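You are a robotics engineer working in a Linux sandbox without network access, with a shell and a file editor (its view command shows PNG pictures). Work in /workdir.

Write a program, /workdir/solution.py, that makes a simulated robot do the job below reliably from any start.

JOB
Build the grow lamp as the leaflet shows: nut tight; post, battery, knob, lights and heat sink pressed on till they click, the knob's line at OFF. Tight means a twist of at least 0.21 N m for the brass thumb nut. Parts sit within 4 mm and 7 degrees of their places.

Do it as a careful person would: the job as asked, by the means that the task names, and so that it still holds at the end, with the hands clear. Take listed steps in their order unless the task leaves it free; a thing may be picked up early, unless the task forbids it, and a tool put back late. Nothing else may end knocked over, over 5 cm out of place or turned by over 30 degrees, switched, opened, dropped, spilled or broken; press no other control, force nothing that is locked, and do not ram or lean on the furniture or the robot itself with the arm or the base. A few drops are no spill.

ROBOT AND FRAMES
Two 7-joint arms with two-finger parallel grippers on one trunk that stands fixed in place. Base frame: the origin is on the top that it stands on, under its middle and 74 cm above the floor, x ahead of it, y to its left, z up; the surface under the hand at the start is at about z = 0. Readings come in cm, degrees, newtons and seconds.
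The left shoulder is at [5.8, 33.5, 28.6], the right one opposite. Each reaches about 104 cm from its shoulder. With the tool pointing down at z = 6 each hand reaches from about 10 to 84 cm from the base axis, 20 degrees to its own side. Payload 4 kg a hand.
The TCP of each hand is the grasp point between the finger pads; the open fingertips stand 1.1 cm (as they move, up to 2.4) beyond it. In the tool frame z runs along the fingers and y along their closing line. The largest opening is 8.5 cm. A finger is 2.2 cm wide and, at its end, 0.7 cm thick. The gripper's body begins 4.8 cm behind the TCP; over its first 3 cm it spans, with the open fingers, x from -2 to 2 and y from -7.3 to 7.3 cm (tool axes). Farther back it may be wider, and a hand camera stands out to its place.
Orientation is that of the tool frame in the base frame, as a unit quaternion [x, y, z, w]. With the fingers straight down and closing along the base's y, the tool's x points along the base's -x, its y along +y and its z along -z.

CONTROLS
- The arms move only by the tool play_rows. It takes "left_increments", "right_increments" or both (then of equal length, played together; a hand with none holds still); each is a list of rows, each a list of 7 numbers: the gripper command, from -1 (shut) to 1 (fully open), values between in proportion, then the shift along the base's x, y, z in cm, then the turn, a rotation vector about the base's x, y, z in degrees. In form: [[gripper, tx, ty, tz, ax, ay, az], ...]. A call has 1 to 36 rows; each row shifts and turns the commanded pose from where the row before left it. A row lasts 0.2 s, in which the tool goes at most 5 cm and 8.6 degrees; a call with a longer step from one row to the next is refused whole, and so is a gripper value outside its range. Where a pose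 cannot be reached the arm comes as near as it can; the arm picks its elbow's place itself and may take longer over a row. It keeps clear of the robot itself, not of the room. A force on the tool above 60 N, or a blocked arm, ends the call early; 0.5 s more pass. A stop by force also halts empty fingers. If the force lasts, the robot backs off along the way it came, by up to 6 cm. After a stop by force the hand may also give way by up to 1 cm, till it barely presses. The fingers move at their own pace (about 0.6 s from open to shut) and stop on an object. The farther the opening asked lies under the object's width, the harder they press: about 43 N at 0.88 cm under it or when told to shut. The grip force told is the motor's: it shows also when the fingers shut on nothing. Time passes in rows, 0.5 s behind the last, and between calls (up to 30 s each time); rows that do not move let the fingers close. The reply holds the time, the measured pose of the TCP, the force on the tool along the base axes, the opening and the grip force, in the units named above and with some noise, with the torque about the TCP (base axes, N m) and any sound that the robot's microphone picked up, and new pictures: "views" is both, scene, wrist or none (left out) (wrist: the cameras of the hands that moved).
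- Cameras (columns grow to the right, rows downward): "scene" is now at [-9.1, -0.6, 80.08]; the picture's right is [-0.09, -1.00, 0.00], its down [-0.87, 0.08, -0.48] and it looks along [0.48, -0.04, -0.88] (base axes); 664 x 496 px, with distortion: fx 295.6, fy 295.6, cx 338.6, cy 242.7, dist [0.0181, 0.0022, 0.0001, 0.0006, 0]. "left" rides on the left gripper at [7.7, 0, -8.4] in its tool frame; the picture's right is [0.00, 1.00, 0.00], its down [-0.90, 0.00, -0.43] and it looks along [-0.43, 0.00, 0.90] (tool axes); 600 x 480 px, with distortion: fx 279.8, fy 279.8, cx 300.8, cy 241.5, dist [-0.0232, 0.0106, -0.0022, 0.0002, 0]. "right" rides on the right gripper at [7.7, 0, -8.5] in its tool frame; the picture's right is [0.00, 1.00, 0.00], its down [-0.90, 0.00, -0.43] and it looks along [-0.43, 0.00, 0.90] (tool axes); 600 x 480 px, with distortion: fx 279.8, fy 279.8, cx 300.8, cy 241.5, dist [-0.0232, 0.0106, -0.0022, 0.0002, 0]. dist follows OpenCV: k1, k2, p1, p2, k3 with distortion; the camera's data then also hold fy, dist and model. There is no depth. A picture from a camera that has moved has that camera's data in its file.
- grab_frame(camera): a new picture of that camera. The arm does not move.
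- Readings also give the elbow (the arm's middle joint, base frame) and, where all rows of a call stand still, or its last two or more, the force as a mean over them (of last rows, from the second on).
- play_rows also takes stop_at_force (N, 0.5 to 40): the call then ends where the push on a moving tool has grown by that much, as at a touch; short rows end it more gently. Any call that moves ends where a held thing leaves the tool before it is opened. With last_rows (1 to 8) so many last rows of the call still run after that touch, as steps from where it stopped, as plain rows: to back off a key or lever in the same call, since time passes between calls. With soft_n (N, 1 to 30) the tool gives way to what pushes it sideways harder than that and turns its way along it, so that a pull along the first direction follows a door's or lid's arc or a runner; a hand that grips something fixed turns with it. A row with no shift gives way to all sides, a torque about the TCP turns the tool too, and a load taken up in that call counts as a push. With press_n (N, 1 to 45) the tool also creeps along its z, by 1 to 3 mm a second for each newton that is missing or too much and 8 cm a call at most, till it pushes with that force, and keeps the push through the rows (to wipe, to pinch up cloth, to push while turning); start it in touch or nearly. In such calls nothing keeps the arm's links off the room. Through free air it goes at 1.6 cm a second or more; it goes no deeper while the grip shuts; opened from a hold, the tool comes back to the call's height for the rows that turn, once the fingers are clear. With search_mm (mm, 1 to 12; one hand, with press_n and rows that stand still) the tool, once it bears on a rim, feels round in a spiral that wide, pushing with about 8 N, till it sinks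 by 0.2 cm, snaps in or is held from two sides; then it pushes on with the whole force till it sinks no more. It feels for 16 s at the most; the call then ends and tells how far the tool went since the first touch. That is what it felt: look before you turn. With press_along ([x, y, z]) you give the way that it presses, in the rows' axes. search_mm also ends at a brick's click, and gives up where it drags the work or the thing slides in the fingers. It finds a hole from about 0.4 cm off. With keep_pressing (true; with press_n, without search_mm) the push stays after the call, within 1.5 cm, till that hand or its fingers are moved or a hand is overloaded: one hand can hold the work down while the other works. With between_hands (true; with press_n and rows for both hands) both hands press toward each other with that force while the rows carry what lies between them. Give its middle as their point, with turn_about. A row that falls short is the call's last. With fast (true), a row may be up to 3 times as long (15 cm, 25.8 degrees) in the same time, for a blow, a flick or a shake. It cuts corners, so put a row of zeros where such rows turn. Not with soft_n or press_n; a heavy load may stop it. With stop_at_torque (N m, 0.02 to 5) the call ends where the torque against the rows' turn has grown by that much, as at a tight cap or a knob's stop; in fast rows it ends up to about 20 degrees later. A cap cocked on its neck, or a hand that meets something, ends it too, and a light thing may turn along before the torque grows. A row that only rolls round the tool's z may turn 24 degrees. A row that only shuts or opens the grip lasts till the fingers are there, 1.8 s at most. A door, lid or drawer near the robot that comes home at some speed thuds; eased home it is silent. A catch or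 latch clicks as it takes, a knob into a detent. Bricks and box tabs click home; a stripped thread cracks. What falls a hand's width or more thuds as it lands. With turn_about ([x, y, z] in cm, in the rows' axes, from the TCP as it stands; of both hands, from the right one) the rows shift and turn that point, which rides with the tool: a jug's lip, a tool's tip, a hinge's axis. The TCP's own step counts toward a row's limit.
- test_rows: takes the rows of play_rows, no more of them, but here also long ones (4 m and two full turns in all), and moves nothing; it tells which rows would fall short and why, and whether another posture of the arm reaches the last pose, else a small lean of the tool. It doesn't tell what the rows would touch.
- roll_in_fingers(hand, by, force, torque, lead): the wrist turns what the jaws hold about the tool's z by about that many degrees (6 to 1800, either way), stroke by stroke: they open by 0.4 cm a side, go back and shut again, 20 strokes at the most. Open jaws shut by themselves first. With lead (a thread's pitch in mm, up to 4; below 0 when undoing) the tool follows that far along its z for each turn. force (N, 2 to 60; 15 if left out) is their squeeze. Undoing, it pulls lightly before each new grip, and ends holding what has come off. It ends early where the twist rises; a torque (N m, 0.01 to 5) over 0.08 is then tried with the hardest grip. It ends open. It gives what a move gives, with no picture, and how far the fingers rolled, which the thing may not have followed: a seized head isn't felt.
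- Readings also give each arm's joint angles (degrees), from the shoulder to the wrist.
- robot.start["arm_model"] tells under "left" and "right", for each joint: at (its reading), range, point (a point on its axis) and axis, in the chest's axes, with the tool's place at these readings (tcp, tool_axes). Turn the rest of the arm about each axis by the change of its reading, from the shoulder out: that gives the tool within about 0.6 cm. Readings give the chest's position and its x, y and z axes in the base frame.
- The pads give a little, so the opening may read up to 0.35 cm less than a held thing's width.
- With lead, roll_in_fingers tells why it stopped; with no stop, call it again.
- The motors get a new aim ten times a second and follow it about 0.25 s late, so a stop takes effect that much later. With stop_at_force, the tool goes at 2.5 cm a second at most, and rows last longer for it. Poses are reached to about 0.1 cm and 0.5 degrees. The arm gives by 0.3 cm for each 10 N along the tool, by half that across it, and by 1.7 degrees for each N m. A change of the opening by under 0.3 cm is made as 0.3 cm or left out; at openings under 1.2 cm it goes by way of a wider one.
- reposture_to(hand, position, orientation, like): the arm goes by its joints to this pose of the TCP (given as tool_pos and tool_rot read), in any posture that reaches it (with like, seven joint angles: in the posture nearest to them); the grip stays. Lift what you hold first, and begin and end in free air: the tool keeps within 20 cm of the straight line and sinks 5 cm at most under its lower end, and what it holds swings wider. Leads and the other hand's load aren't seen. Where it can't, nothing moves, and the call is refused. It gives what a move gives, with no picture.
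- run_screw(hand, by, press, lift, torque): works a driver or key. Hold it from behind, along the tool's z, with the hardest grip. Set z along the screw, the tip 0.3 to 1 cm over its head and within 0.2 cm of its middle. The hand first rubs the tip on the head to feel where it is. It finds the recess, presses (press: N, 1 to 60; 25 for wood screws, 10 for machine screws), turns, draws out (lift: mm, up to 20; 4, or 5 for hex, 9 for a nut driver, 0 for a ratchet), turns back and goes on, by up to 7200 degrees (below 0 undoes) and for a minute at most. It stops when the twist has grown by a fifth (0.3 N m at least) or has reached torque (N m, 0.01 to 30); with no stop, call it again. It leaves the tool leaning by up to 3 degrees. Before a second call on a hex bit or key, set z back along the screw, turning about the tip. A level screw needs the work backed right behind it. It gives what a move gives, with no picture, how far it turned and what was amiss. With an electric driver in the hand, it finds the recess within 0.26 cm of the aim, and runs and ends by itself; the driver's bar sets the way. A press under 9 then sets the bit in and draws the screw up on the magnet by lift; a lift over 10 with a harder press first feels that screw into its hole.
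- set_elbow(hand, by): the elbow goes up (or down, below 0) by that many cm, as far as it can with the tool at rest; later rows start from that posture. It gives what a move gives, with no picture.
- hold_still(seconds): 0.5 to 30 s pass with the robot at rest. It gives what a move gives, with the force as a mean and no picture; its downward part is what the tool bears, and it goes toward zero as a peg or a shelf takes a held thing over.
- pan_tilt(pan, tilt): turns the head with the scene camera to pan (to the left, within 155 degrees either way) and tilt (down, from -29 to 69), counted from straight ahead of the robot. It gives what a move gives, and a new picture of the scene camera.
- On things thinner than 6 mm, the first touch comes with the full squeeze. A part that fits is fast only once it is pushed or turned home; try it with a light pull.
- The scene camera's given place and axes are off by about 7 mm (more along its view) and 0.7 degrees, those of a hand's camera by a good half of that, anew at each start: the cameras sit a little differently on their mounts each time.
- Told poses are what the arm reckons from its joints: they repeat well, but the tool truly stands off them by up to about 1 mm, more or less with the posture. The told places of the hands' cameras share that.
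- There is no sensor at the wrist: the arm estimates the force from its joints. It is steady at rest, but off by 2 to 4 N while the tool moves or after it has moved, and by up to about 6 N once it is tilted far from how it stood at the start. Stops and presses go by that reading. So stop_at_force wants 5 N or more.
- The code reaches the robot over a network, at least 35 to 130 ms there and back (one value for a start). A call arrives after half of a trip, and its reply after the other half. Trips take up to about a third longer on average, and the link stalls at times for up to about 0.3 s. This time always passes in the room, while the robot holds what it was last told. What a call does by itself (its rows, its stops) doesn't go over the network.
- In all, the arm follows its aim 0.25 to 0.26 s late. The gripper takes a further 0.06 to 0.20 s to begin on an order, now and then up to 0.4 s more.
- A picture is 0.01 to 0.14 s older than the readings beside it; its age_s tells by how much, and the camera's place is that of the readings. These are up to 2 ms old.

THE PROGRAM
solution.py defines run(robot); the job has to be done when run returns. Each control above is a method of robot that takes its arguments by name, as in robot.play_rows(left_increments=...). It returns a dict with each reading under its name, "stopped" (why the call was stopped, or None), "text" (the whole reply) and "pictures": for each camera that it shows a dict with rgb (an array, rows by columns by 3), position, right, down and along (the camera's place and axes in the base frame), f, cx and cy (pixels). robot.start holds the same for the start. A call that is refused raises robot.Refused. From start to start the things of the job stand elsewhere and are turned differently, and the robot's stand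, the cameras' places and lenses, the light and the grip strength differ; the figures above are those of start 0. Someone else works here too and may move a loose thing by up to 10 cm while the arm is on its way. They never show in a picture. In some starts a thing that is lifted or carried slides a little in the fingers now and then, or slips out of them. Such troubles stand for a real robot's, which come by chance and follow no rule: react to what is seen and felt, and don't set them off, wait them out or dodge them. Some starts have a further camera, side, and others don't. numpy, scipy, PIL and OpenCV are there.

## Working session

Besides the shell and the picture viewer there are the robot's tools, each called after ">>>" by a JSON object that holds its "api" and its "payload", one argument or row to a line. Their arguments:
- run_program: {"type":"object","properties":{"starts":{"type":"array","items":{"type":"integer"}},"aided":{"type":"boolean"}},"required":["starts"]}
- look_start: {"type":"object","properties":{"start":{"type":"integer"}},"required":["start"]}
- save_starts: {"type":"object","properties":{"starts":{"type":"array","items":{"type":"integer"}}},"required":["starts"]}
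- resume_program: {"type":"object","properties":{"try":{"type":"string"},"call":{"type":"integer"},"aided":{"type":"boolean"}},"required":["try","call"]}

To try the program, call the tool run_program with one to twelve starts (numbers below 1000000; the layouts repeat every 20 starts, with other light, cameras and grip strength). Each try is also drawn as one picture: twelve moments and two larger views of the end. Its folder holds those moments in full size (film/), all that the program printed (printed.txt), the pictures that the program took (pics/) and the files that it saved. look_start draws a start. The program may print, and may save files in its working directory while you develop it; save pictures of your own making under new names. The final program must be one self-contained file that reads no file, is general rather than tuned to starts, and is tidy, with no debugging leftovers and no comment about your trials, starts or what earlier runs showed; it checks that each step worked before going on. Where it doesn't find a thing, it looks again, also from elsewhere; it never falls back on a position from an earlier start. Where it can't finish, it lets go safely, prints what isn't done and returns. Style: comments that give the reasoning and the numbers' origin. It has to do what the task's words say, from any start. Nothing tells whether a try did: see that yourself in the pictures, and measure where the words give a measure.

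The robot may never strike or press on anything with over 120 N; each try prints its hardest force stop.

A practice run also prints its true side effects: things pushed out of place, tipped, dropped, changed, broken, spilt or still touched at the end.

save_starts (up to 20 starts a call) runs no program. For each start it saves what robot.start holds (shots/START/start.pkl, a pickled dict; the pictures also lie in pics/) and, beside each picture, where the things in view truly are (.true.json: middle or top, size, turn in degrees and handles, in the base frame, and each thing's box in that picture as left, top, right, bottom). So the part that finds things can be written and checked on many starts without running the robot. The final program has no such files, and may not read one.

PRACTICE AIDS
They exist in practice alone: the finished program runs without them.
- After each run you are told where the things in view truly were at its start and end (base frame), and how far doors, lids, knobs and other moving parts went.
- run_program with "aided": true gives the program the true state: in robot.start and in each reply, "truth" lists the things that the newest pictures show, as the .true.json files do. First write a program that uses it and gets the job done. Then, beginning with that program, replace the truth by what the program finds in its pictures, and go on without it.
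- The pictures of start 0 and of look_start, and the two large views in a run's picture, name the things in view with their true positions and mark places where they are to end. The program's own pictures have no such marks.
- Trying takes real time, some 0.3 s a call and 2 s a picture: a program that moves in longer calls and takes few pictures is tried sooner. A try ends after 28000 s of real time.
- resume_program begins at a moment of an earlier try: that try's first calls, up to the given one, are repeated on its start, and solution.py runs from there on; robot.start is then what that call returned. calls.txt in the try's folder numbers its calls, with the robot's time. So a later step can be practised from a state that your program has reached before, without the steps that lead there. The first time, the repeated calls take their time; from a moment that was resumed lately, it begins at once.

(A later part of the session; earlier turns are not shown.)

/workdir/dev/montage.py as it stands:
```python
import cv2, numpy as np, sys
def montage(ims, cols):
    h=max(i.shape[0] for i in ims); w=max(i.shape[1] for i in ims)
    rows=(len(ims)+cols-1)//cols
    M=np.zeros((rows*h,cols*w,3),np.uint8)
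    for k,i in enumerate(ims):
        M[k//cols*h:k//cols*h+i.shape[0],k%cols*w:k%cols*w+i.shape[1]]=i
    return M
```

View /workdir/view/a.png

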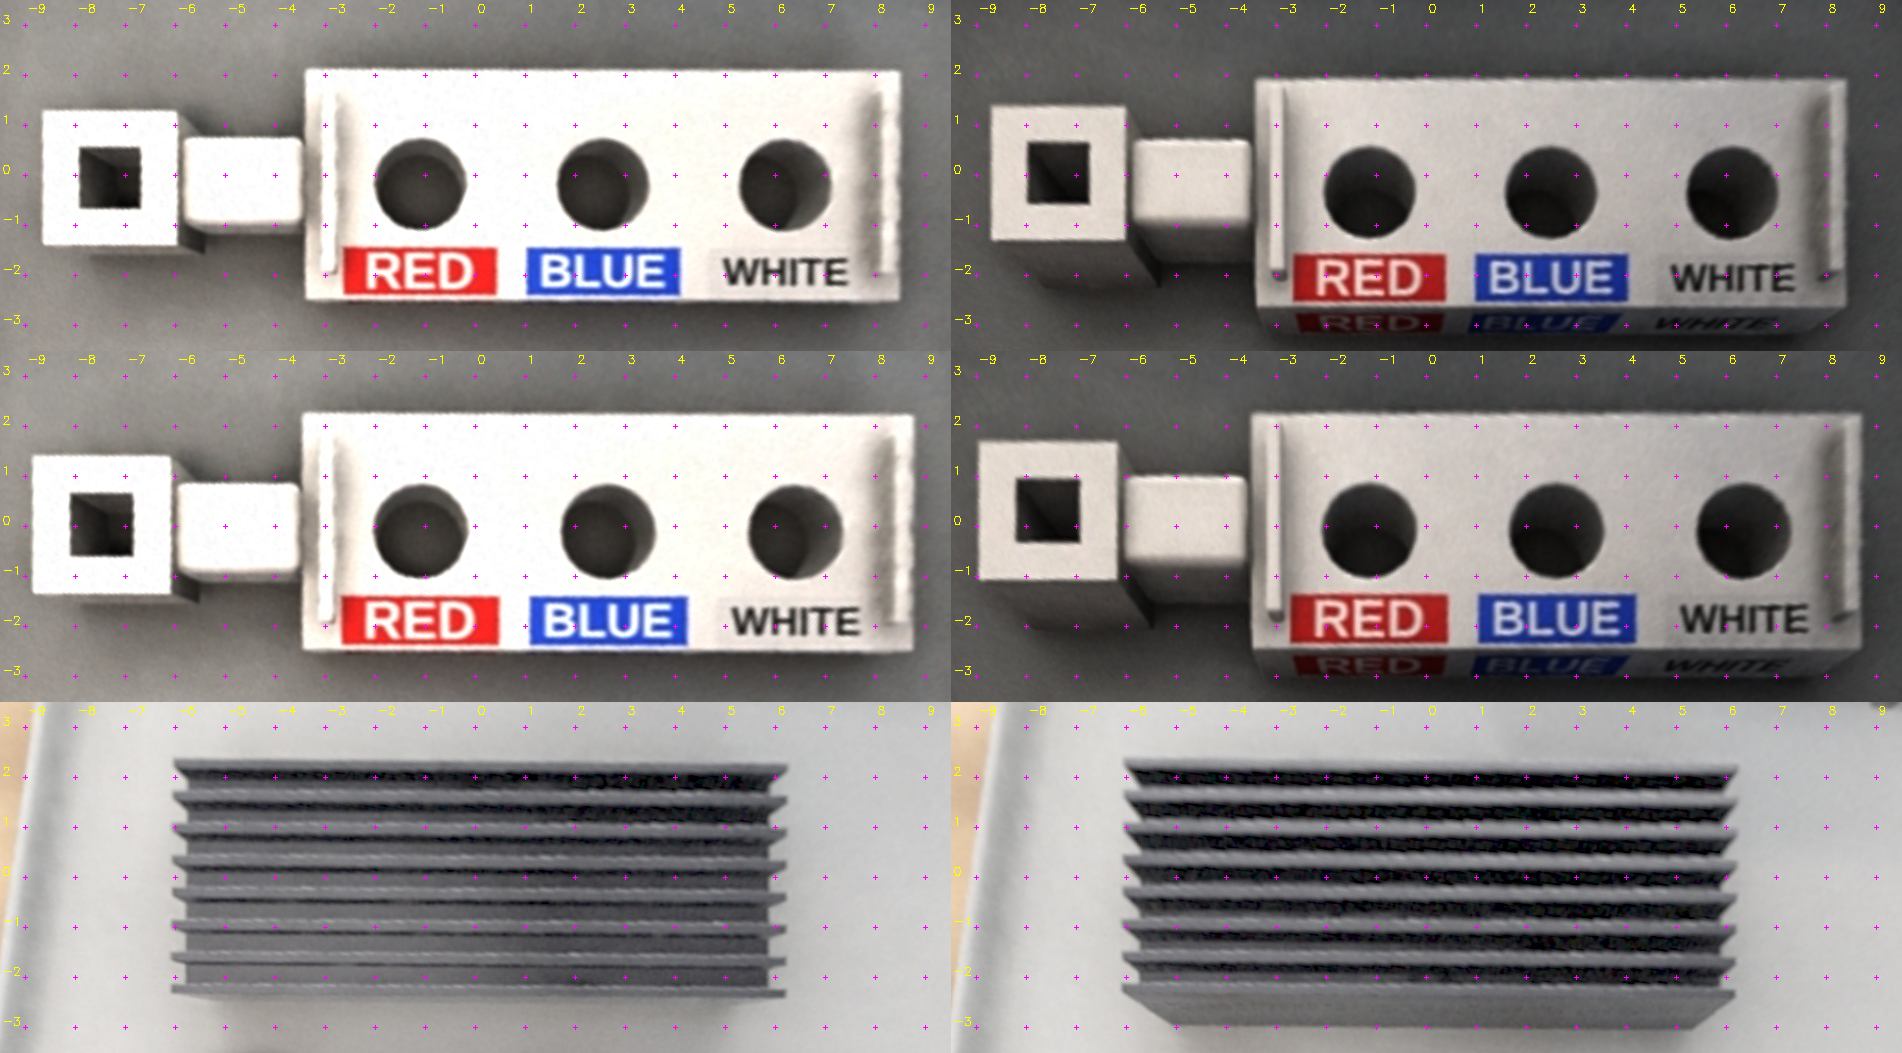

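View /workdir/view/b.png

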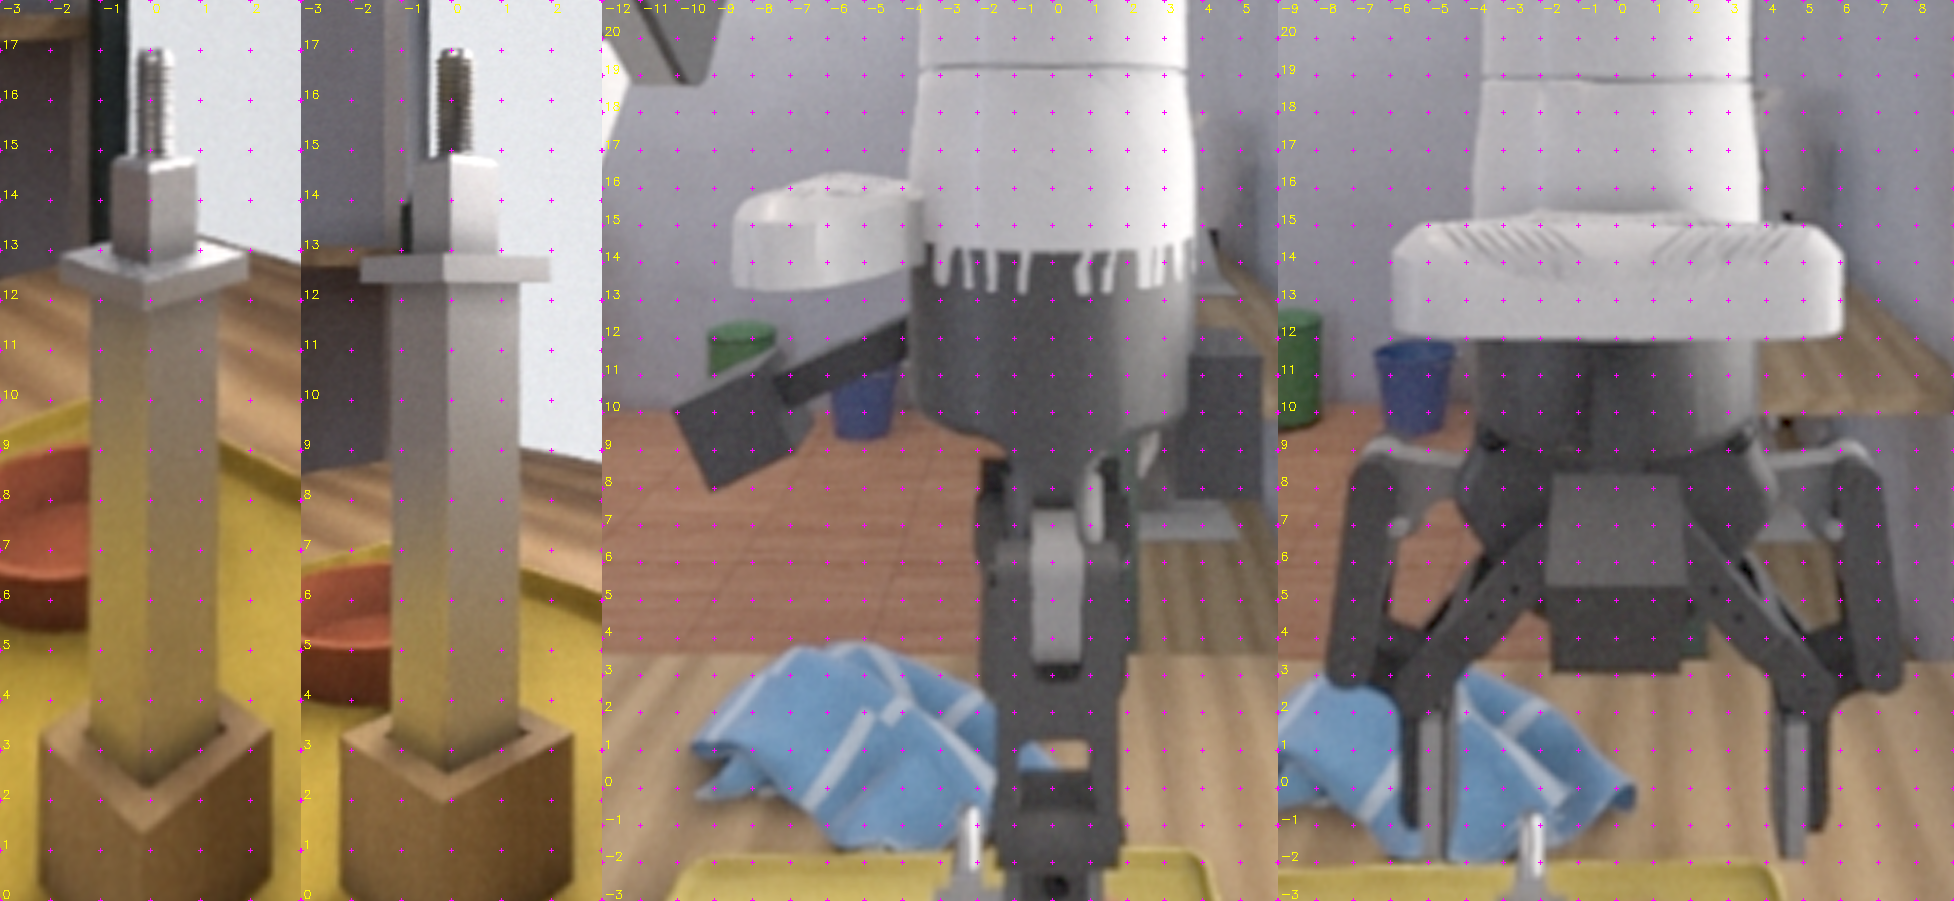

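```bash
cd /workdir; mkdir -p src; cat > src/10_geometry.py <<'E'
import itertools
import math
from dataclasses import dataclass, field
from functools import cached_property, lru_cache

import cv2
import numpy as np
from scipy.ndimage import maximum_filter
from scipy.spatial.transform import Rotation

# ---------------------------------------------------------------- geometry
# Lengths are in cm and angles in degrees.  A pose is a 4 x 4 matrix.

X, Y, Z = np.eye(3)
DOWN = np.diag([-1.0, 1.0, -1.0])       # fingers down, camera towards the robot


def unit(v):
    return v / (np.linalg.norm(v, axis=-1, keepdims=True) + 1e-12)


def wrap(angle, period=360.0):
    return (angle + period / 2) % period - period / 2


def turn(vector):
    """Rotation matrix of a rotation vector."""
    return cv2.Rodrigues(np.radians(np.asarray(vector, float)))[0]


def turn_of(R):
    return Rotation.from_matrix(R).as_rotvec(degrees=True)


def frame(p=(0, 0, 0), R=np.eye(3)):
    T = np.eye(4)
    T[:3, :3], T[:3, 3] = R, p
    return T


def inverse(T):
    return frame(-T[:3, :3].T @ T[:3, 3], T[:3, :3].T)


def apply(T, points):
    return np.asarray(points, float) @ T[:3, :3].T + T[:3, 3]


def shifted(T, by):
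    return frame(T[:3, 3] + by, T[:3, :3])


def nudged(T, step):
    """T after a small shift and turn (six numbers) about its own origin."""
    return frame(T[:3, 3] + step[:3], turn(step[3:]) @ T[:3, :3])


def heading(v):
    return math.degrees(math.atan2(v[1], v[0]))


def angle_between(a, b):
    return math.degrees(math.acos(np.clip(unit(a) @ unit(b), -1, 1)))


def aim(yaw, lean=0.0):
    """Tool pointing down, turned by yaw and leant about its closing line
    (above 0 the wrist moves to the camera's side)."""
    return turn(yaw * Z) @ turn(-lean * Y) @ DOWN


class Shape:
    """A rigid thing: convex solids, the edges a camera sees, and coloured spots."""

    def __init__(self):
        self.solids, self.hull, self._edges, self._spots = [], [], [], []

    def line(self, a, b, side, other=None, smooth=False):
        """An edge between faces with the normals side and other.  A smooth one
        (a facet border of a round face) shows only where it is the outline."""
        a, b = np.asarray(a, float), np.asarray(b, float)
        length = np.linalg.norm(b - a)
        n = int(length / 0.3) + 1
        rest = np.r_[(b - a) / n, side, side if other is None else other, smooth]
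        self._edges += [np.r_[a + (b - a) * (i + 0.5) / n, rest] for i in range(n)]

    @staticmethod
    def outline(at, size, z):
        """Corners of a rectangle (size is a pair) or a circle (size is its radius)."""
        if np.ndim(size):
            xy = np.array([[1, 1], [-1, 1], [-1, -1], [1, -1]]) * np.asarray(size) / 2
        else:
            a = np.linspace(0, 2 * np.pi, 72 if size > 2 else 32, endpoint=False)
            xy = size * np.c_[np.cos(a), np.sin(a)]
        return np.c_[xy + at, np.full(len(xy), z)]

    def mark(self, at, size, z, up=1):
        """The rim of a hole or a label on a level face."""
        ring = self.outline(at, size, z)
        for a, b in zip(ring, np.roll(ring, -1, 0)):
            self.line(a, b, up * Z)
        return self

    def prism(self, at, size, z0, z1, top=None, edges='bst', paint=None, pose=np.eye(4)):
        """A box or a cone; edges picks its bottom, side and top edges."""
        low = apply(pose, self.outline(at, size, z0))
        high = apply(pose, self.outline(at, size if top is None else top, z1))
        up, n = pose[:3, 2], len(low)
        sides = unit(np.cross(np.roll(low, -1, 0) - low, high - low))
        for i in range(n if edges else 0):
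            j = (i + 1) % n
            if 'b' in edges:
                self.line(low[i], low[j], sides[i], -up)
            if 't' in edges:
                self.line(high[i], high[j], sides[i], up)
            if 's' in edges:
                self.line(low[i], high[i], sides[i], sides[i - 1], smooth=n > 4)
        some = slice(None, None, max(1, n // 16))
        normals = np.vstack([sides[some], up, -up])
        anchors = np.vstack([low[some], high[0], low[0]])
        self.solids.append((normals, (normals * anchors).sum(1)))
        self.hull.append((low[some], high[some]))
        if paint:
            for i in range(0, n, max(1, n // 8)):
                j = (i + 1) % n
                self.spot((low[i] + low[j] + high[i] + high[j]) / 4, paint, sides[i])
        return self

    def spot(self, p, colour, normal=Z):
        self._spots.append((np.asarray(p, float), np.asarray(normal, float), colour))
        return self

    def spots_round(self, radius, z, colour, up=1):
        for p in self.outline((0, 0), radius, z)[::4 if radius <= 2 else 9]:
            self.spot(p, colour, up * Z)
        return self

    @cached_property
    def edges(self):
        e = np.array(self._edges)
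        return e[:, 0:3], e[:, 3:6], e[:, 6:9], e[:, 9:12], e[:, 12] > 0

    @cached_property
    def spots(self):
        return tuple(np.array(column) for column in zip(*self._spots))

    @cached_property
    def corners(self):
        return np.vstack([np.vstack(pair) for pair in self.hull])

    @cached_property
    def skin(self):
        """Points along the solids' edges, a centimetre apart at most."""
        points = []
        for low, high in self.hull:
            for a, b in zip(np.vstack([low, high, low]),
                            np.vstack([np.roll(low, 1, 0), np.roll(high, 1, 0), high])):
                points.append(np.linspace(a, b, int(np.linalg.norm(b - a)) + 2))
        points = np.vstack(points)
        return points[np.unique(np.round(points / 0.35), axis=0, return_index=True)[1]]

    def gap(self, points):
        """How far each point is outside the shape (at least), below 0 inside."""
        return np.min([(points @ n.T - d).max(1) for n, d in self.solids], axis=0)

    def hides(self, points, eye, margin=-0.02):
        """Which points the solids, grown by margin, hide from the eye."""
        hidden = np.zeros(len(points), bool)
        for n, d in self.solids:
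            here, there = points @ n.T - d - margin, eye @ n.T - d - margin
            cross = here / (here - there + 1e-12)
            enter = np.where(here > 0, np.where(there > 0, 2, cross), 0).max(1)
            leave = np.where((here <= 0) & (there > 0), cross, 1).min(1)
            hidden |= enter < leave
        return hidden


def facing(edges, eye):
    """Which edge samples show from the eye (or from each of many eyes)."""
    P, _, A, B, smooth = edges
    a = eye @ A.T > (P * A).sum(1)
    b = eye @ B.T > (P * B).sum(1)
    return np.where(smooth, a ^ b, a | b)

E
cat > src/30_vision.py <<'E'

# ---------------------------------------------------------------- vision

@dataclass(eq=False)
class Body:
    """A shape at a pose: in the base frame, or in the tool's if it rides with the hand."""
    shape: Shape
    pose: np.ndarray
    in_hand: bool = False
    score: float = 0.0


class View:
    """One picture of a hand's camera, with the tool's pose and what may hide things."""

    def __init__(self, arm, reply):
        picture = reply['pictures'][arm.side]
        self.arm, self.lens = arm, picture
        self.rgb = picture['rgb'].astype(np.float32)
        u, _, vt = np.linalg.svd(np.c_[picture['right'], picture['down'], picture['along']])
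        # The camera's axes are told with a digit more than the tool's.
        self.tool = frame(picture['position'], u @ vt) @ inverse(arm.told_mount)
        self.width = reply[arm.side + '_width']
        self.blockers = []
        soft = cv2.GaussianBlur(self.rgb, (0, 0), 0.7)
        self.slopes = [cv2.Sobel(soft, -1, dx, 1 - dx, scale=1 / 8) for dx in (1, 0)]
        self.level = cv2.GaussianBlur(soft.mean(2), (0, 0), 2.5) + 25

    @property
    def camera(self):
        return self.tool @ self.arm.mount

    def place(self, body):
        return self.tool @ body.pose if body.in_hand else body.pose

    def pixels(self, Q):
        """Pixels of points in the camera's frame (OpenCV's lens model)."""
        k1, k2, p1, p2, _ = map(float, self.lens['dist'])
        z = np.maximum(Q[..., 2], 0.5)
        x, y = np.clip(Q[..., 0] / z, -3, 3), np.clip(Q[..., 1] / z, -3, 3)
        r = x * x + y * y
        s = 1 + k1 * r + k2 * r * r
        u = self.lens['f'] * (x * s + 2 * p1 * x * y + p2 * (r + 2 * x * x)) + self.lens['cx']
        v = self.lens['fy'] * (y * s + p1 * (r + 2 * y * y) + 2 * p2 * x * y) + self.lens['cy']
        return np.stack([u, v], -1)

    def within(self, uv, border=4):
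        h, w = self.level.shape
        u, v = uv[..., 0], uv[..., 1]
        return (u > border) & (v > border) & (u < w - 1 - border) & (v < h - 1 - border)

    def unblocked(self, points, body=None):
        """Which points (base frame) neither the hand nor another known thing hides."""
        eye = self.camera[:3, 3]
        clear = np.ones(len(points), bool)
        for other in [Body(gripper(self.width), np.eye(4), True)] + self.blockers:
            if body is not None and (other.shape is body.shape or body.shape is pads(self.width)):
                continue
            back = inverse(self.place(other))
            # Edges close to another outline are spoilt by the blur; what is held
            # touches the fingers and can spare no margin.
            margin = -0.03 if body is not None and body.in_hand or not other.in_hand else 0.15
            clear[clear] = ~other.shape.hides(apply(back, points[clear]), apply(back, eye), margin)
        return clear

    def shown(self, body):
        """Indices of the body's edge samples that are in sight."""
        T, P = self.place(body), body.shape.edges[0]
        eye = apply(inverse(T), self.camera[:3, 3])
        Q = apply(inverse(self.camera) @ T, P)
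        index = np.flatnonzero(facing(body.shape.edges, eye) & self.within(self.pixels(Q)) & (Q[:, 2] > 2))
        index = index[~body.shape.hides(P[index], eye)]
        return index[self.unblocked(apply(T, P[index]), body)]

    def trace(self, body, index, reach):
        """Looks across each edge sample for the picture's edge, within about reach
        pixels.  Gives the samples (camera frame), the pixel normals, the offsets
        found, their strengths (0 to 1) and the pixel length each one stands for."""
        T = inverse(self.camera) @ self.place(body)
        Q = apply(T, body.shape.edges[0][index])
        uv = self.pixels(Q)
        along = self.pixels(Q + body.shape.edges[1][index] @ T[:3, :3].T) - uv
        length = np.linalg.norm(along, axis=1)
        along = unit(along)
        across = along[:, ::-1] * [1, -1]
        steps = np.arange(-math.ceil(4 * reach) - 1, math.ceil(4 * reach) + 2) / 2
        sums = [0, 0]
        for slide in (-1.5, 0, 1.5):
            grid = (uv + slide * along)[:, None] + steps[:, None] * across[:, None]
            grid = grid.astype(np.float32)
            for k in (0, 1):
                sums[k] = sums[k] + cv2.remap(self.slopes[k], grid, None, cv2.INTER_CUBIC) / 3
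        rise, drift = (np.linalg.norm(sums[0] * d[:, None, :1] + sums[1] * d[:, None, 1:], axis=2)
                       for d in (across, along))
        contrast = np.maximum(rise - drift, 0) / cv2.remap(self.level, grid, None, cv2.INTER_LINEAR)
        strength = contrast ** 2 / (contrast ** 2 + EDGE_CONTRAST ** 2)
        peak = (rise[:, 1:-1] >= rise[:, :-2]) & (rise[:, 1:-1] > rise[:, 2:])
        merit = peak * (strength * np.sqrt(contrast) * np.exp(-(steps / reach) ** 2 / 2))[:, 1:-1]
        rows, k = np.arange(len(Q)), merit.argmax(1) + 1
        a, b, c = rise[rows, k - 1], rise[rows, k], rise[rows, k + 1]
        offset = steps[k] + 0.25 * np.clip((a - c) / (a - 2 * b + c - 1e-9), -1, 1)
        return Q, across, offset, strength[rows, k] * peak[rows, k - 1], length

    def pull(self, body, index, reach):
        """The edges' pull on the body, as weighted least-squares rows: the gradient
        of each offset by its point (camera frame), the points, and the offsets."""
        Q, across, offset, strength, length = self.trace(body, index, reach)
        g = np.c_[across, -(across * Q[:, :2]).sum(1) / Q[:, 2]] * self.lens['f'] / Q[:, 2:]
        # An edge is good to about half a pixel, and errs alike over some ten pixels.
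        w = np.sqrt(strength * np.minimum(length / 10, 1) / (1 + (2 * offset / reach) ** 2)) / 0.5
        return g * w[:, None], Q, offset * w


EDGE_CONTRAST = 0.02        # slope per pixel, as a share of the brightness: twice the grain
COARSE, FINE = (5, 4, 3, 2, 2, 1.5, 1.2, 1.2), (2.5, 2, 1.5, 1.2, 1.2)     # reaches, pixels


def pose_rows(view, body, g, Q):
    """Rows for a shift and turn of the body in its parent's axes."""
    M = view.arm.mount if body.in_hand else view.camera
    g = g @ M[:3, :3].T
    return np.c_[g, np.radians(np.cross(apply(M, Q) - body.pose[:3, 3], g))]


def fit(body, views, sigma, reaches=FINE):
    """The body moved onto its edges in the views.  sigma is how well its pose was
    known: three shifts and three turns in its parent's axes."""
    body, start = Body(body.shape, body.pose, body.in_hand), body.pose
    prior = 1 / np.maximum(sigma, 1e-4) ** 2
    for n, reach in enumerate(reaches):
        if n % 3 == 0:
            indices = [view.shown(body) for view in views]
        H = np.diag(prior)
        b = -prior * np.r_[body.pose[:3, 3] - start[:3, 3], turn_of(body.pose[:3, :3] @ start[:3, :3].T)]
        for view, index in zip(views, indices):
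            if len(index):
                g, Q, r = view.pull(body, index, reach)
                J = pose_rows(view, body, g, Q)
                H, b = H + J.T @ J, b + J.T @ r
        body.pose = nudged(body.pose, np.linalg.solve(H, b))
    body.score = agreement(body, views, indices)
    return body


def agreement(body, views, indices):
    """The share of the edges in sight that the pictures bear out."""
    found, sought = 0.0, 10.0
    for view, index in zip(views, indices):
        if len(index):
            _, _, offset, strength, length = view.trace(body, index, 1.2)
            found += (length * strength * np.exp(-(offset / 1.2) ** 2 / 2)).sum()
            sought += length.sum()
    return found / sought

E
cat > src/20_shapes.py <<'E'

# ---------------------------------------------------------------- the hand

def knuckle(width):
    """(y, z) of a finger's outer pivot: its 5.75 cm link swings about (1.32, -7.75)."""
    sine = (min(width, 8.5) / 2 - 0.55) / 5.75
    return 1.32 + 5.75 * sine, -7.75 + 5.75 * math.sqrt(1 - sine * sine)


def fingertip(width):
    """How far the fingertips stand beyond the TCP: 1.1 cm open, 2.4 cm shut."""
    return knuckle(width)[1] + 4.45


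def bar(shape, a, b, breadth, thickness):
    """Adds a link from a to b, both (y, z) in the tool frame."""
    a, b = np.r_[0, a], np.r_[0, b]
    w = unit(b - a)
    shape.prism((0, 0), (breadth, thickness), -0.4, np.linalg.norm(b - a) + 0.4, edges='',
                pose=frame(a, np.c_[X, np.cross(w, X), w]))


@lru_cache(maxsize=None)
def gripper(width):
    """The hand at an opening, measured in pictures that the other hand took of it."""
    shape, tip = Shape(), fingertip(width)
    y, z = knuckle(width)
    swing = math.asin((y - 1.32) / 5.75) - math.asin(3.7 / 5.75)
    crank = (3.06 + 3.17 * math.cos(swing + 0.12), -8.35 - 3.17 * math.sin(swing + 0.12))
    for s in (1, -1):
        shape.prism((0, s * (width / 2 + 0.37)), (2.2, 0.74), tip - 3.8, tip, edges='')
        shape.prism((0, s * (width / 2 + 0.95)), (1.5, 0.6), tip - 3.8, tip - 0.7, edges='')
        bar(shape, (s * 1.32, -7.75), (s * y, z), 3.9, 1.2)
        bar(shape, (s * y, z + 0.2), (s * (y + 1.8), z - 0.65), 2.7, 1.2)
        bar(shape, (s * (y + 1.8), z - 0.65), (s * crank[0], crank[1]), 2.7, 1.2)
    shape.prism((0, 0), (6.0, 8.4), -10.0, -6.5, top=(3.0, 4.0), edges='')
    shape.prism((0, 0), 4.1, -26.0, -10.0, edges='')
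    return shape


@lru_cache(maxsize=None)
def pads(width):
    """The finger pads' edges that a hand's own camera sees."""
    shape, tip = Shape(), fingertip(width)
    for s in (1, -1):
        shape.prism((0, s * (width / 2 + 0.37)), (2.2, 0.74), tip - 3.8, tip, edges='st')
    return shape

E
cat > dev/lib.py <<'E'
import sys, glob, pickle, os
sys.path.insert(0,'/workdir/dev')
from montage import montage
for _f in sorted(glob.glob('/workdir/src/*.py')): exec(compile(open(_f).read(),_f,'exec'))
np.set_printoptions(precision=2,suppress=True,linewidth=160)
class FakeArm:
    def __init__(s,side,x=np.zeros(6)):
        s.side=side
        a=np.radians(25.46)
        s.told_mount=frame([7.68,0,-8.47],np.c_[[0,1,0],[-np.cos(a),0,-np.sin(a)],[-np.sin(a),0,np.cos(a)]])
        s.mount=s.told_mount@frame(x[:3],turn(x[3:]))
def overlay(view,bodies,scale=3,box=None,gam=1.,pad=15):
    pts=[]
    for b in bodies:
        i=view.shown(b)
        if not len(i): continue
        T=inverse(view.camera)@view.place(b); Q=apply(T,b.shape.edges[0][i]); pts.append(view.pixels(Q))
    pts=np.vstack(pts) if pts else np.array([[0,0],[599,479.]])
    if box is None: box=np.r_[np.maximum(pts.min(0)-pad,0),np.minimum(pts.max(0)+pad,[600,480])].astype(int)
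    im=(255*(view.rgb[box[1]:box[3],box[0]:box[2],::-1]/255)**gam).astype(np.uint8)
    if scale>20: scale=scale/max(im.shape[:2])
    im=cv2.resize(im,None,fx=scale,fy=scale,interpolation=cv2.INTER_CUBIC)
    for p in (pts-box[:2]+.5)*scale-.5: cv2.circle(im,tuple((p*8).round().astype(int)),8,(255,0,255),-1,cv2.LINE_AA,3)
    return im[::-1,::-1].copy()
def dimfit(build,p0,poses,viewsets,sig,reaches=(3,2,2,1.5,1.2,1.2,1,1),free=None,in_hand=False,psig=.1):
    """fit dimensions (dict) and poses (one per view set)"""
    p=dict(p0); names=free or list(p); poses=list(poses); start=list(poses)
    for reach in reaches:
        sh=build(**p); dP=[]
        for n in names:
            s2=build(**{**p,n:p[n]+1e-6}); dP.append((s2.edges[0]-sh.edges[0])/1e-6 if len(s2.edges[0])==len(sh.edges[0]) else (sh.edges[0]-build(**{**p,n:p[n]-1e-6}).edges[0])/1e-6)
        m=len(names); N=m+6*len(poses); pr=np.r_[np.full(m,1/psig**2),np.tile(1/np.maximum(sig,1e-4)**2,len(poses))]
        H=np.diag(pr); b=-pr*np.r_[[p[n]-p0[n] for n in names],np.concatenate([np.r_[a[:3,3]-s[:3,3],turn_of(a[:3,:3]@s[:3,:3].T)] for a,s in zip(poses,start)])]
        for k,views in enumerate(viewsets):
            body=Body(sh,poses[k],in_hand)
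            for v in views:
                i=v.shown(body)
                if not len(i): continue
                g,Q,r=v.pull(body,i,reach); R=(inverse(v.camera)@v.place(body))[:3,:3]
                J=np.zeros((len(r),N)); J[:,m+6*k:m+6*k+6]=pose_rows(v,body,g,Q)
                for j,d in enumerate(dP): J[:,j]=(g*(d[i]@R.T)).sum(1)
                H+=J.T@J; b+=J.T@r
        x=np.linalg.solve(H,b)
        for j,n in enumerate(names): p[n]+=x[j]
        poses=[nudged(T,x[m+6*k:m+6*k+6]) for k,T in enumerate(poses)]
    sd=np.sqrt(np.diag(np.linalg.inv(H)))
    print(' '.join(f'{n}={p[n]:.3f}({sd[j]*1000:.0f})' for j,n in enumerate(names)))
    sh=build(**p); bodies=[Body(sh,T,in_hand) for T in poses]
    for b,vs in zip(bodies,viewsets): print('  pose',b.pose[:3,3],turn_of(b.pose[:3,:3]),'score %.2f'%agreement(b,vs,[v.shown(b) for v in vs]))
    return p,bodies
E
cat > dev/m1.py <<'E'
from lib import *
A0=[r for h,r in pickle.load(open('runs/003_start0/log.pkl','rb')) if h=='right']; B0=pickle.load(open('runs/004_start0/log.pkl','rb'))
arm=FakeArm('right',np.r_[0.305,-0.06,0.70,0.02,-0.24,-0.14])
A=[View(arm,r) for r in A0]; B=[View(arm,r) for r in B0]
E
python3 - <<'E'
import sys; sys.path.insert(0,'dev')
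from m1 import *
M=[inverse(frame(r['right_tool_pos'],Rotation.from_quat(r['right_tool_rot']).as_matrix()))@v.tool@arm.told_mount for r,v in zip(A0+B0,A+B)]
print(np.mean(M,0).round(4).tolist(),np.std(M,0)[:3,3])
def foot(L,W,h,sx,sy,so,sm,si,sh,rx,ry,ro,ri,rh,bx,by,bl,bw,bt,bh,px,py,pr,ph):
    s=Shape().prism((0,0),(L,W),0,h,edges='t')
    s.prism((sx,sy),(so,so),h,sh).mark((sx,sy),(sm,sm),sh).mark((sx,sy),(si,si),sh-.2)
    s.prism((rx,ry),ro,h,rh,edges='t').mark((rx,ry),ri,rh)
    s.prism((bx,by),(bl+2*bt,bw+2*bt),h,bh).mark((bx,by),(bl,bw),bh)
    s.prism((px,py),pr,h,ph,edges='st')
    return s
p,b=dimfit(foot,dict(L=23,W=14,h=1.0,sx=-8.5,sy=2.5,so=3.1,sm=2.25,si=1.9,sh=4.6,rx=1.6,ry=2.25,ro=3.7,ri=3.35,rh=1.5,bx=-7.5,by=-4.2,bl=5.1,bw=2.9,bt=.25,bh=1.8,px=8.6,py=-4.2,pr=.3,ph=2.1),[frame([28.2,-2.4,0],turn(-117*Z))]*1,[A[:8]],[.2,.2,0.0,0,0,1])
cv2.imwrite('view/a.png',montage([overlay(A[i],b,950,gam=.7) for i in (1,2,3,4)],2))
E
```

```text
[[-0.0011, -0.903, -0.4297, 7.6379], [1.0, -0.0007, -0.001, -0.0274], [0.0006, -0.4297, 0.903, -8.5421], [0.0, 0.0, 0.0, 1.0]] [0.03 0.03 0.02]/workdir/src/30_vision.py:95: RuntimeWarning: invalid value encountered in divide
  contrast = np.maximum(rise - drift, 0) / cv2.remap(self.level, grid, None, cv2.INTER_LINEAR)
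Traceback (most recent call last):
  File "<stdin>", line 12, in <module>
  File "/workdir/dev/lib.py", line 29, in dimfit
    sh=build(**p); dP=[]
  File "<stdin>", line 6, in foot
  File "/workdir/src/10_geometry.py", line 115, in prism
    self.line(high[i], high[j], sides[i], up)
    ~~~~~~~~~^^^^^^^^^^^^^^^^^^^^^^^^^^^^^^^^
  File "/workdir/src/10_geometry.py", line 83, in line
    n = int(length / 0.3) + 1
        ~~~^^^^^^^^^^^^^^
ValueError: cannot convert float NaN to integer
```

View /workdir/view/a.png

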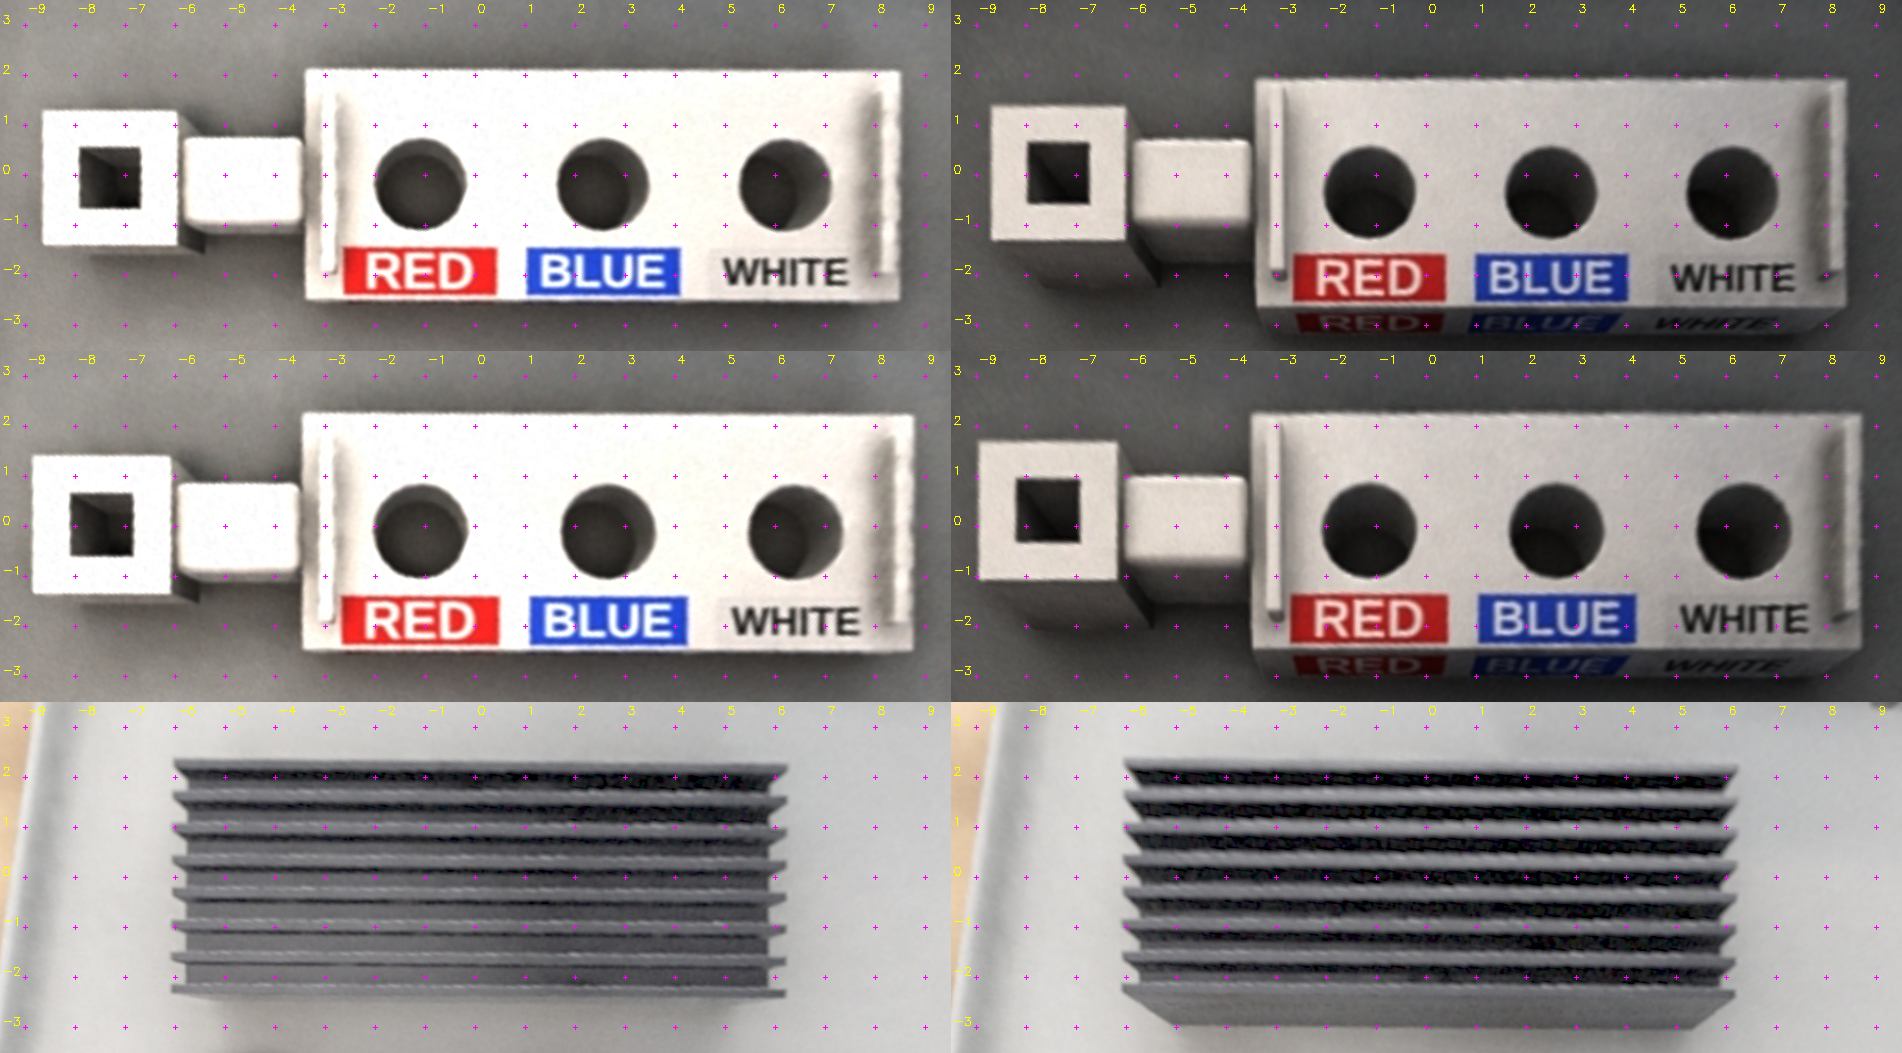

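```bash
cd /workdir; python3 - <<'E'
import re
s=open('src/30_vision.py').read()
s=s.replace("cv2.remap(self.slopes[k], grid, None, cv2.INTER_CUBIC) / 3","sample(self.slopes[k], grid, cv2.INTER_CUBIC) / 3")
s=s.replace("cv2.remap(self.level, grid, None, cv2.INTER_LINEAR)","sample(self.level, grid)")
s=s.replace("            grid = grid.astype(np.float32)\n","")
s=s.replace("class View:","""def sample(image, pixels, mode=cv2.INTER_LINEAR):
    return cv2.remap(image, pixels.astype(np.float32), None, mode, borderMode=cv2.BORDER_REPLICATE)


class View:""")
open('src/30_vision.py','w').write(s)
s=open('dev/lib.py').read()
s=s.replace("a=np.radians(25.46)","a=np.radians(25.45)").replace("[7.68,0,-8.47],np.c_[[0,1,0],[-np.cos(a),0,-np.sin(a)],[-np.sin(a),0,np.cos(a)]])","[7.638,-0.027,-8.542],turn([-.03,0,.06])@np.c_[[0,1,0],[-np.cos(a),0,-np.sin(a)],[-np.sin(a),0,np.cos(a)]])")
open('dev/lib.py','w').write(s)
E
python3 - <<'E'
import sys; sys.path.insert(0,'dev')
from m1 import *
for side in ('left','right'):
  M=[]
  for s in range(20):
    r=pickle.load(open(f'shots/{s}/start.pkl','rb')); p=r['pictures'][side]
    m=inverse(frame(r[side+'_tool_pos'],Rotation.from_quat(r[side+'_tool_rot']).as_matrix()))@frame(p['position'],np.c_[p['right'],p['down'],p['along']])
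    M.append(np.r_[m[:3,3],turn_of(m[:3,:3]@arm.told_mount[:3,:3].T)])
  print(side,np.mean(M,0),np.std(M,0))
def foot(L,W,h,sx,sy,so,sm,si,sh,rx,ry,ro,ri,rh,bx,by,bl,bw,bt,bh,px,py,pr,ph):
    s=Shape().prism((0,0),(L,W),0,h,edges='t')
    s.prism((sx,sy),(so,so),h,sh).mark((sx,sy),(sm,sm),sh).mark((sx,sy),(si,si),sh-.2)
    s.prism((rx,ry),ro,h,rh,edges='t').mark((rx,ry),ri,rh)
    s.prism((bx,by),(bl+2*bt,bw+2*bt),h,bh).mark((bx,by),(bl,bw),bh)
    s.prism((px,py),pr,h,ph,edges='st')
    return s
p,b=dimfit(foot,dict(L=23,W=14,h=1.0,sx=-8.5,sy=2.5,so=3.1,sm=2.25,si=1.9,sh=4.6,rx=1.6,ry=2.25,ro=3.7,ri=3.35,rh=1.5,bx=-7.5,by=-4.2,bl=5.1,bw=2.9,bt=.25,bh=1.8,px=8.6,py=-4.2,pr=.3,ph=2.1),[frame([28.2,-2.4,0],turn(-117*Z))]*1,[A[:8]],[.2,.2,0.0,0,0,1])
cv2.imwrite('view/a.png',montage([overlay(A[i],b,850,gam=.7) for i in (1,2,3,4)],2))
E
```

```text
left [ 7.67 -0.   -8.39  0.04 -0.02 -0.04] [0.05 0.06 0.02 0.06 0.04 0.07]
right [ 7.69 -0.01 -8.57  0.05 -0.04 -0.05] [0.06 0.05 0.03 0.05 0.06 0.06]
L=22.894(8) W=13.795(5) h=1.122(5) sx=-8.514(5) sy=2.633(5) so=3.087(5) sm=2.250(9) si=1.900(100) sh=4.599(6) rx=1.544(5) ry=2.205(5) ro=3.690(4) ri=3.434(4) rh=1.396(7) bx=-7.523(5) by=-4.192(4) bl=5.078(11) bw=3.014(7) bt=0.176(5) bh=1.822(6) px=8.484(11) py=-4.119(11) pr=0.270(7) ph=2.209(25)
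  pose [28.17 -2.47  0.  ] [   0.     -0.   -117.14] score 0.71
```

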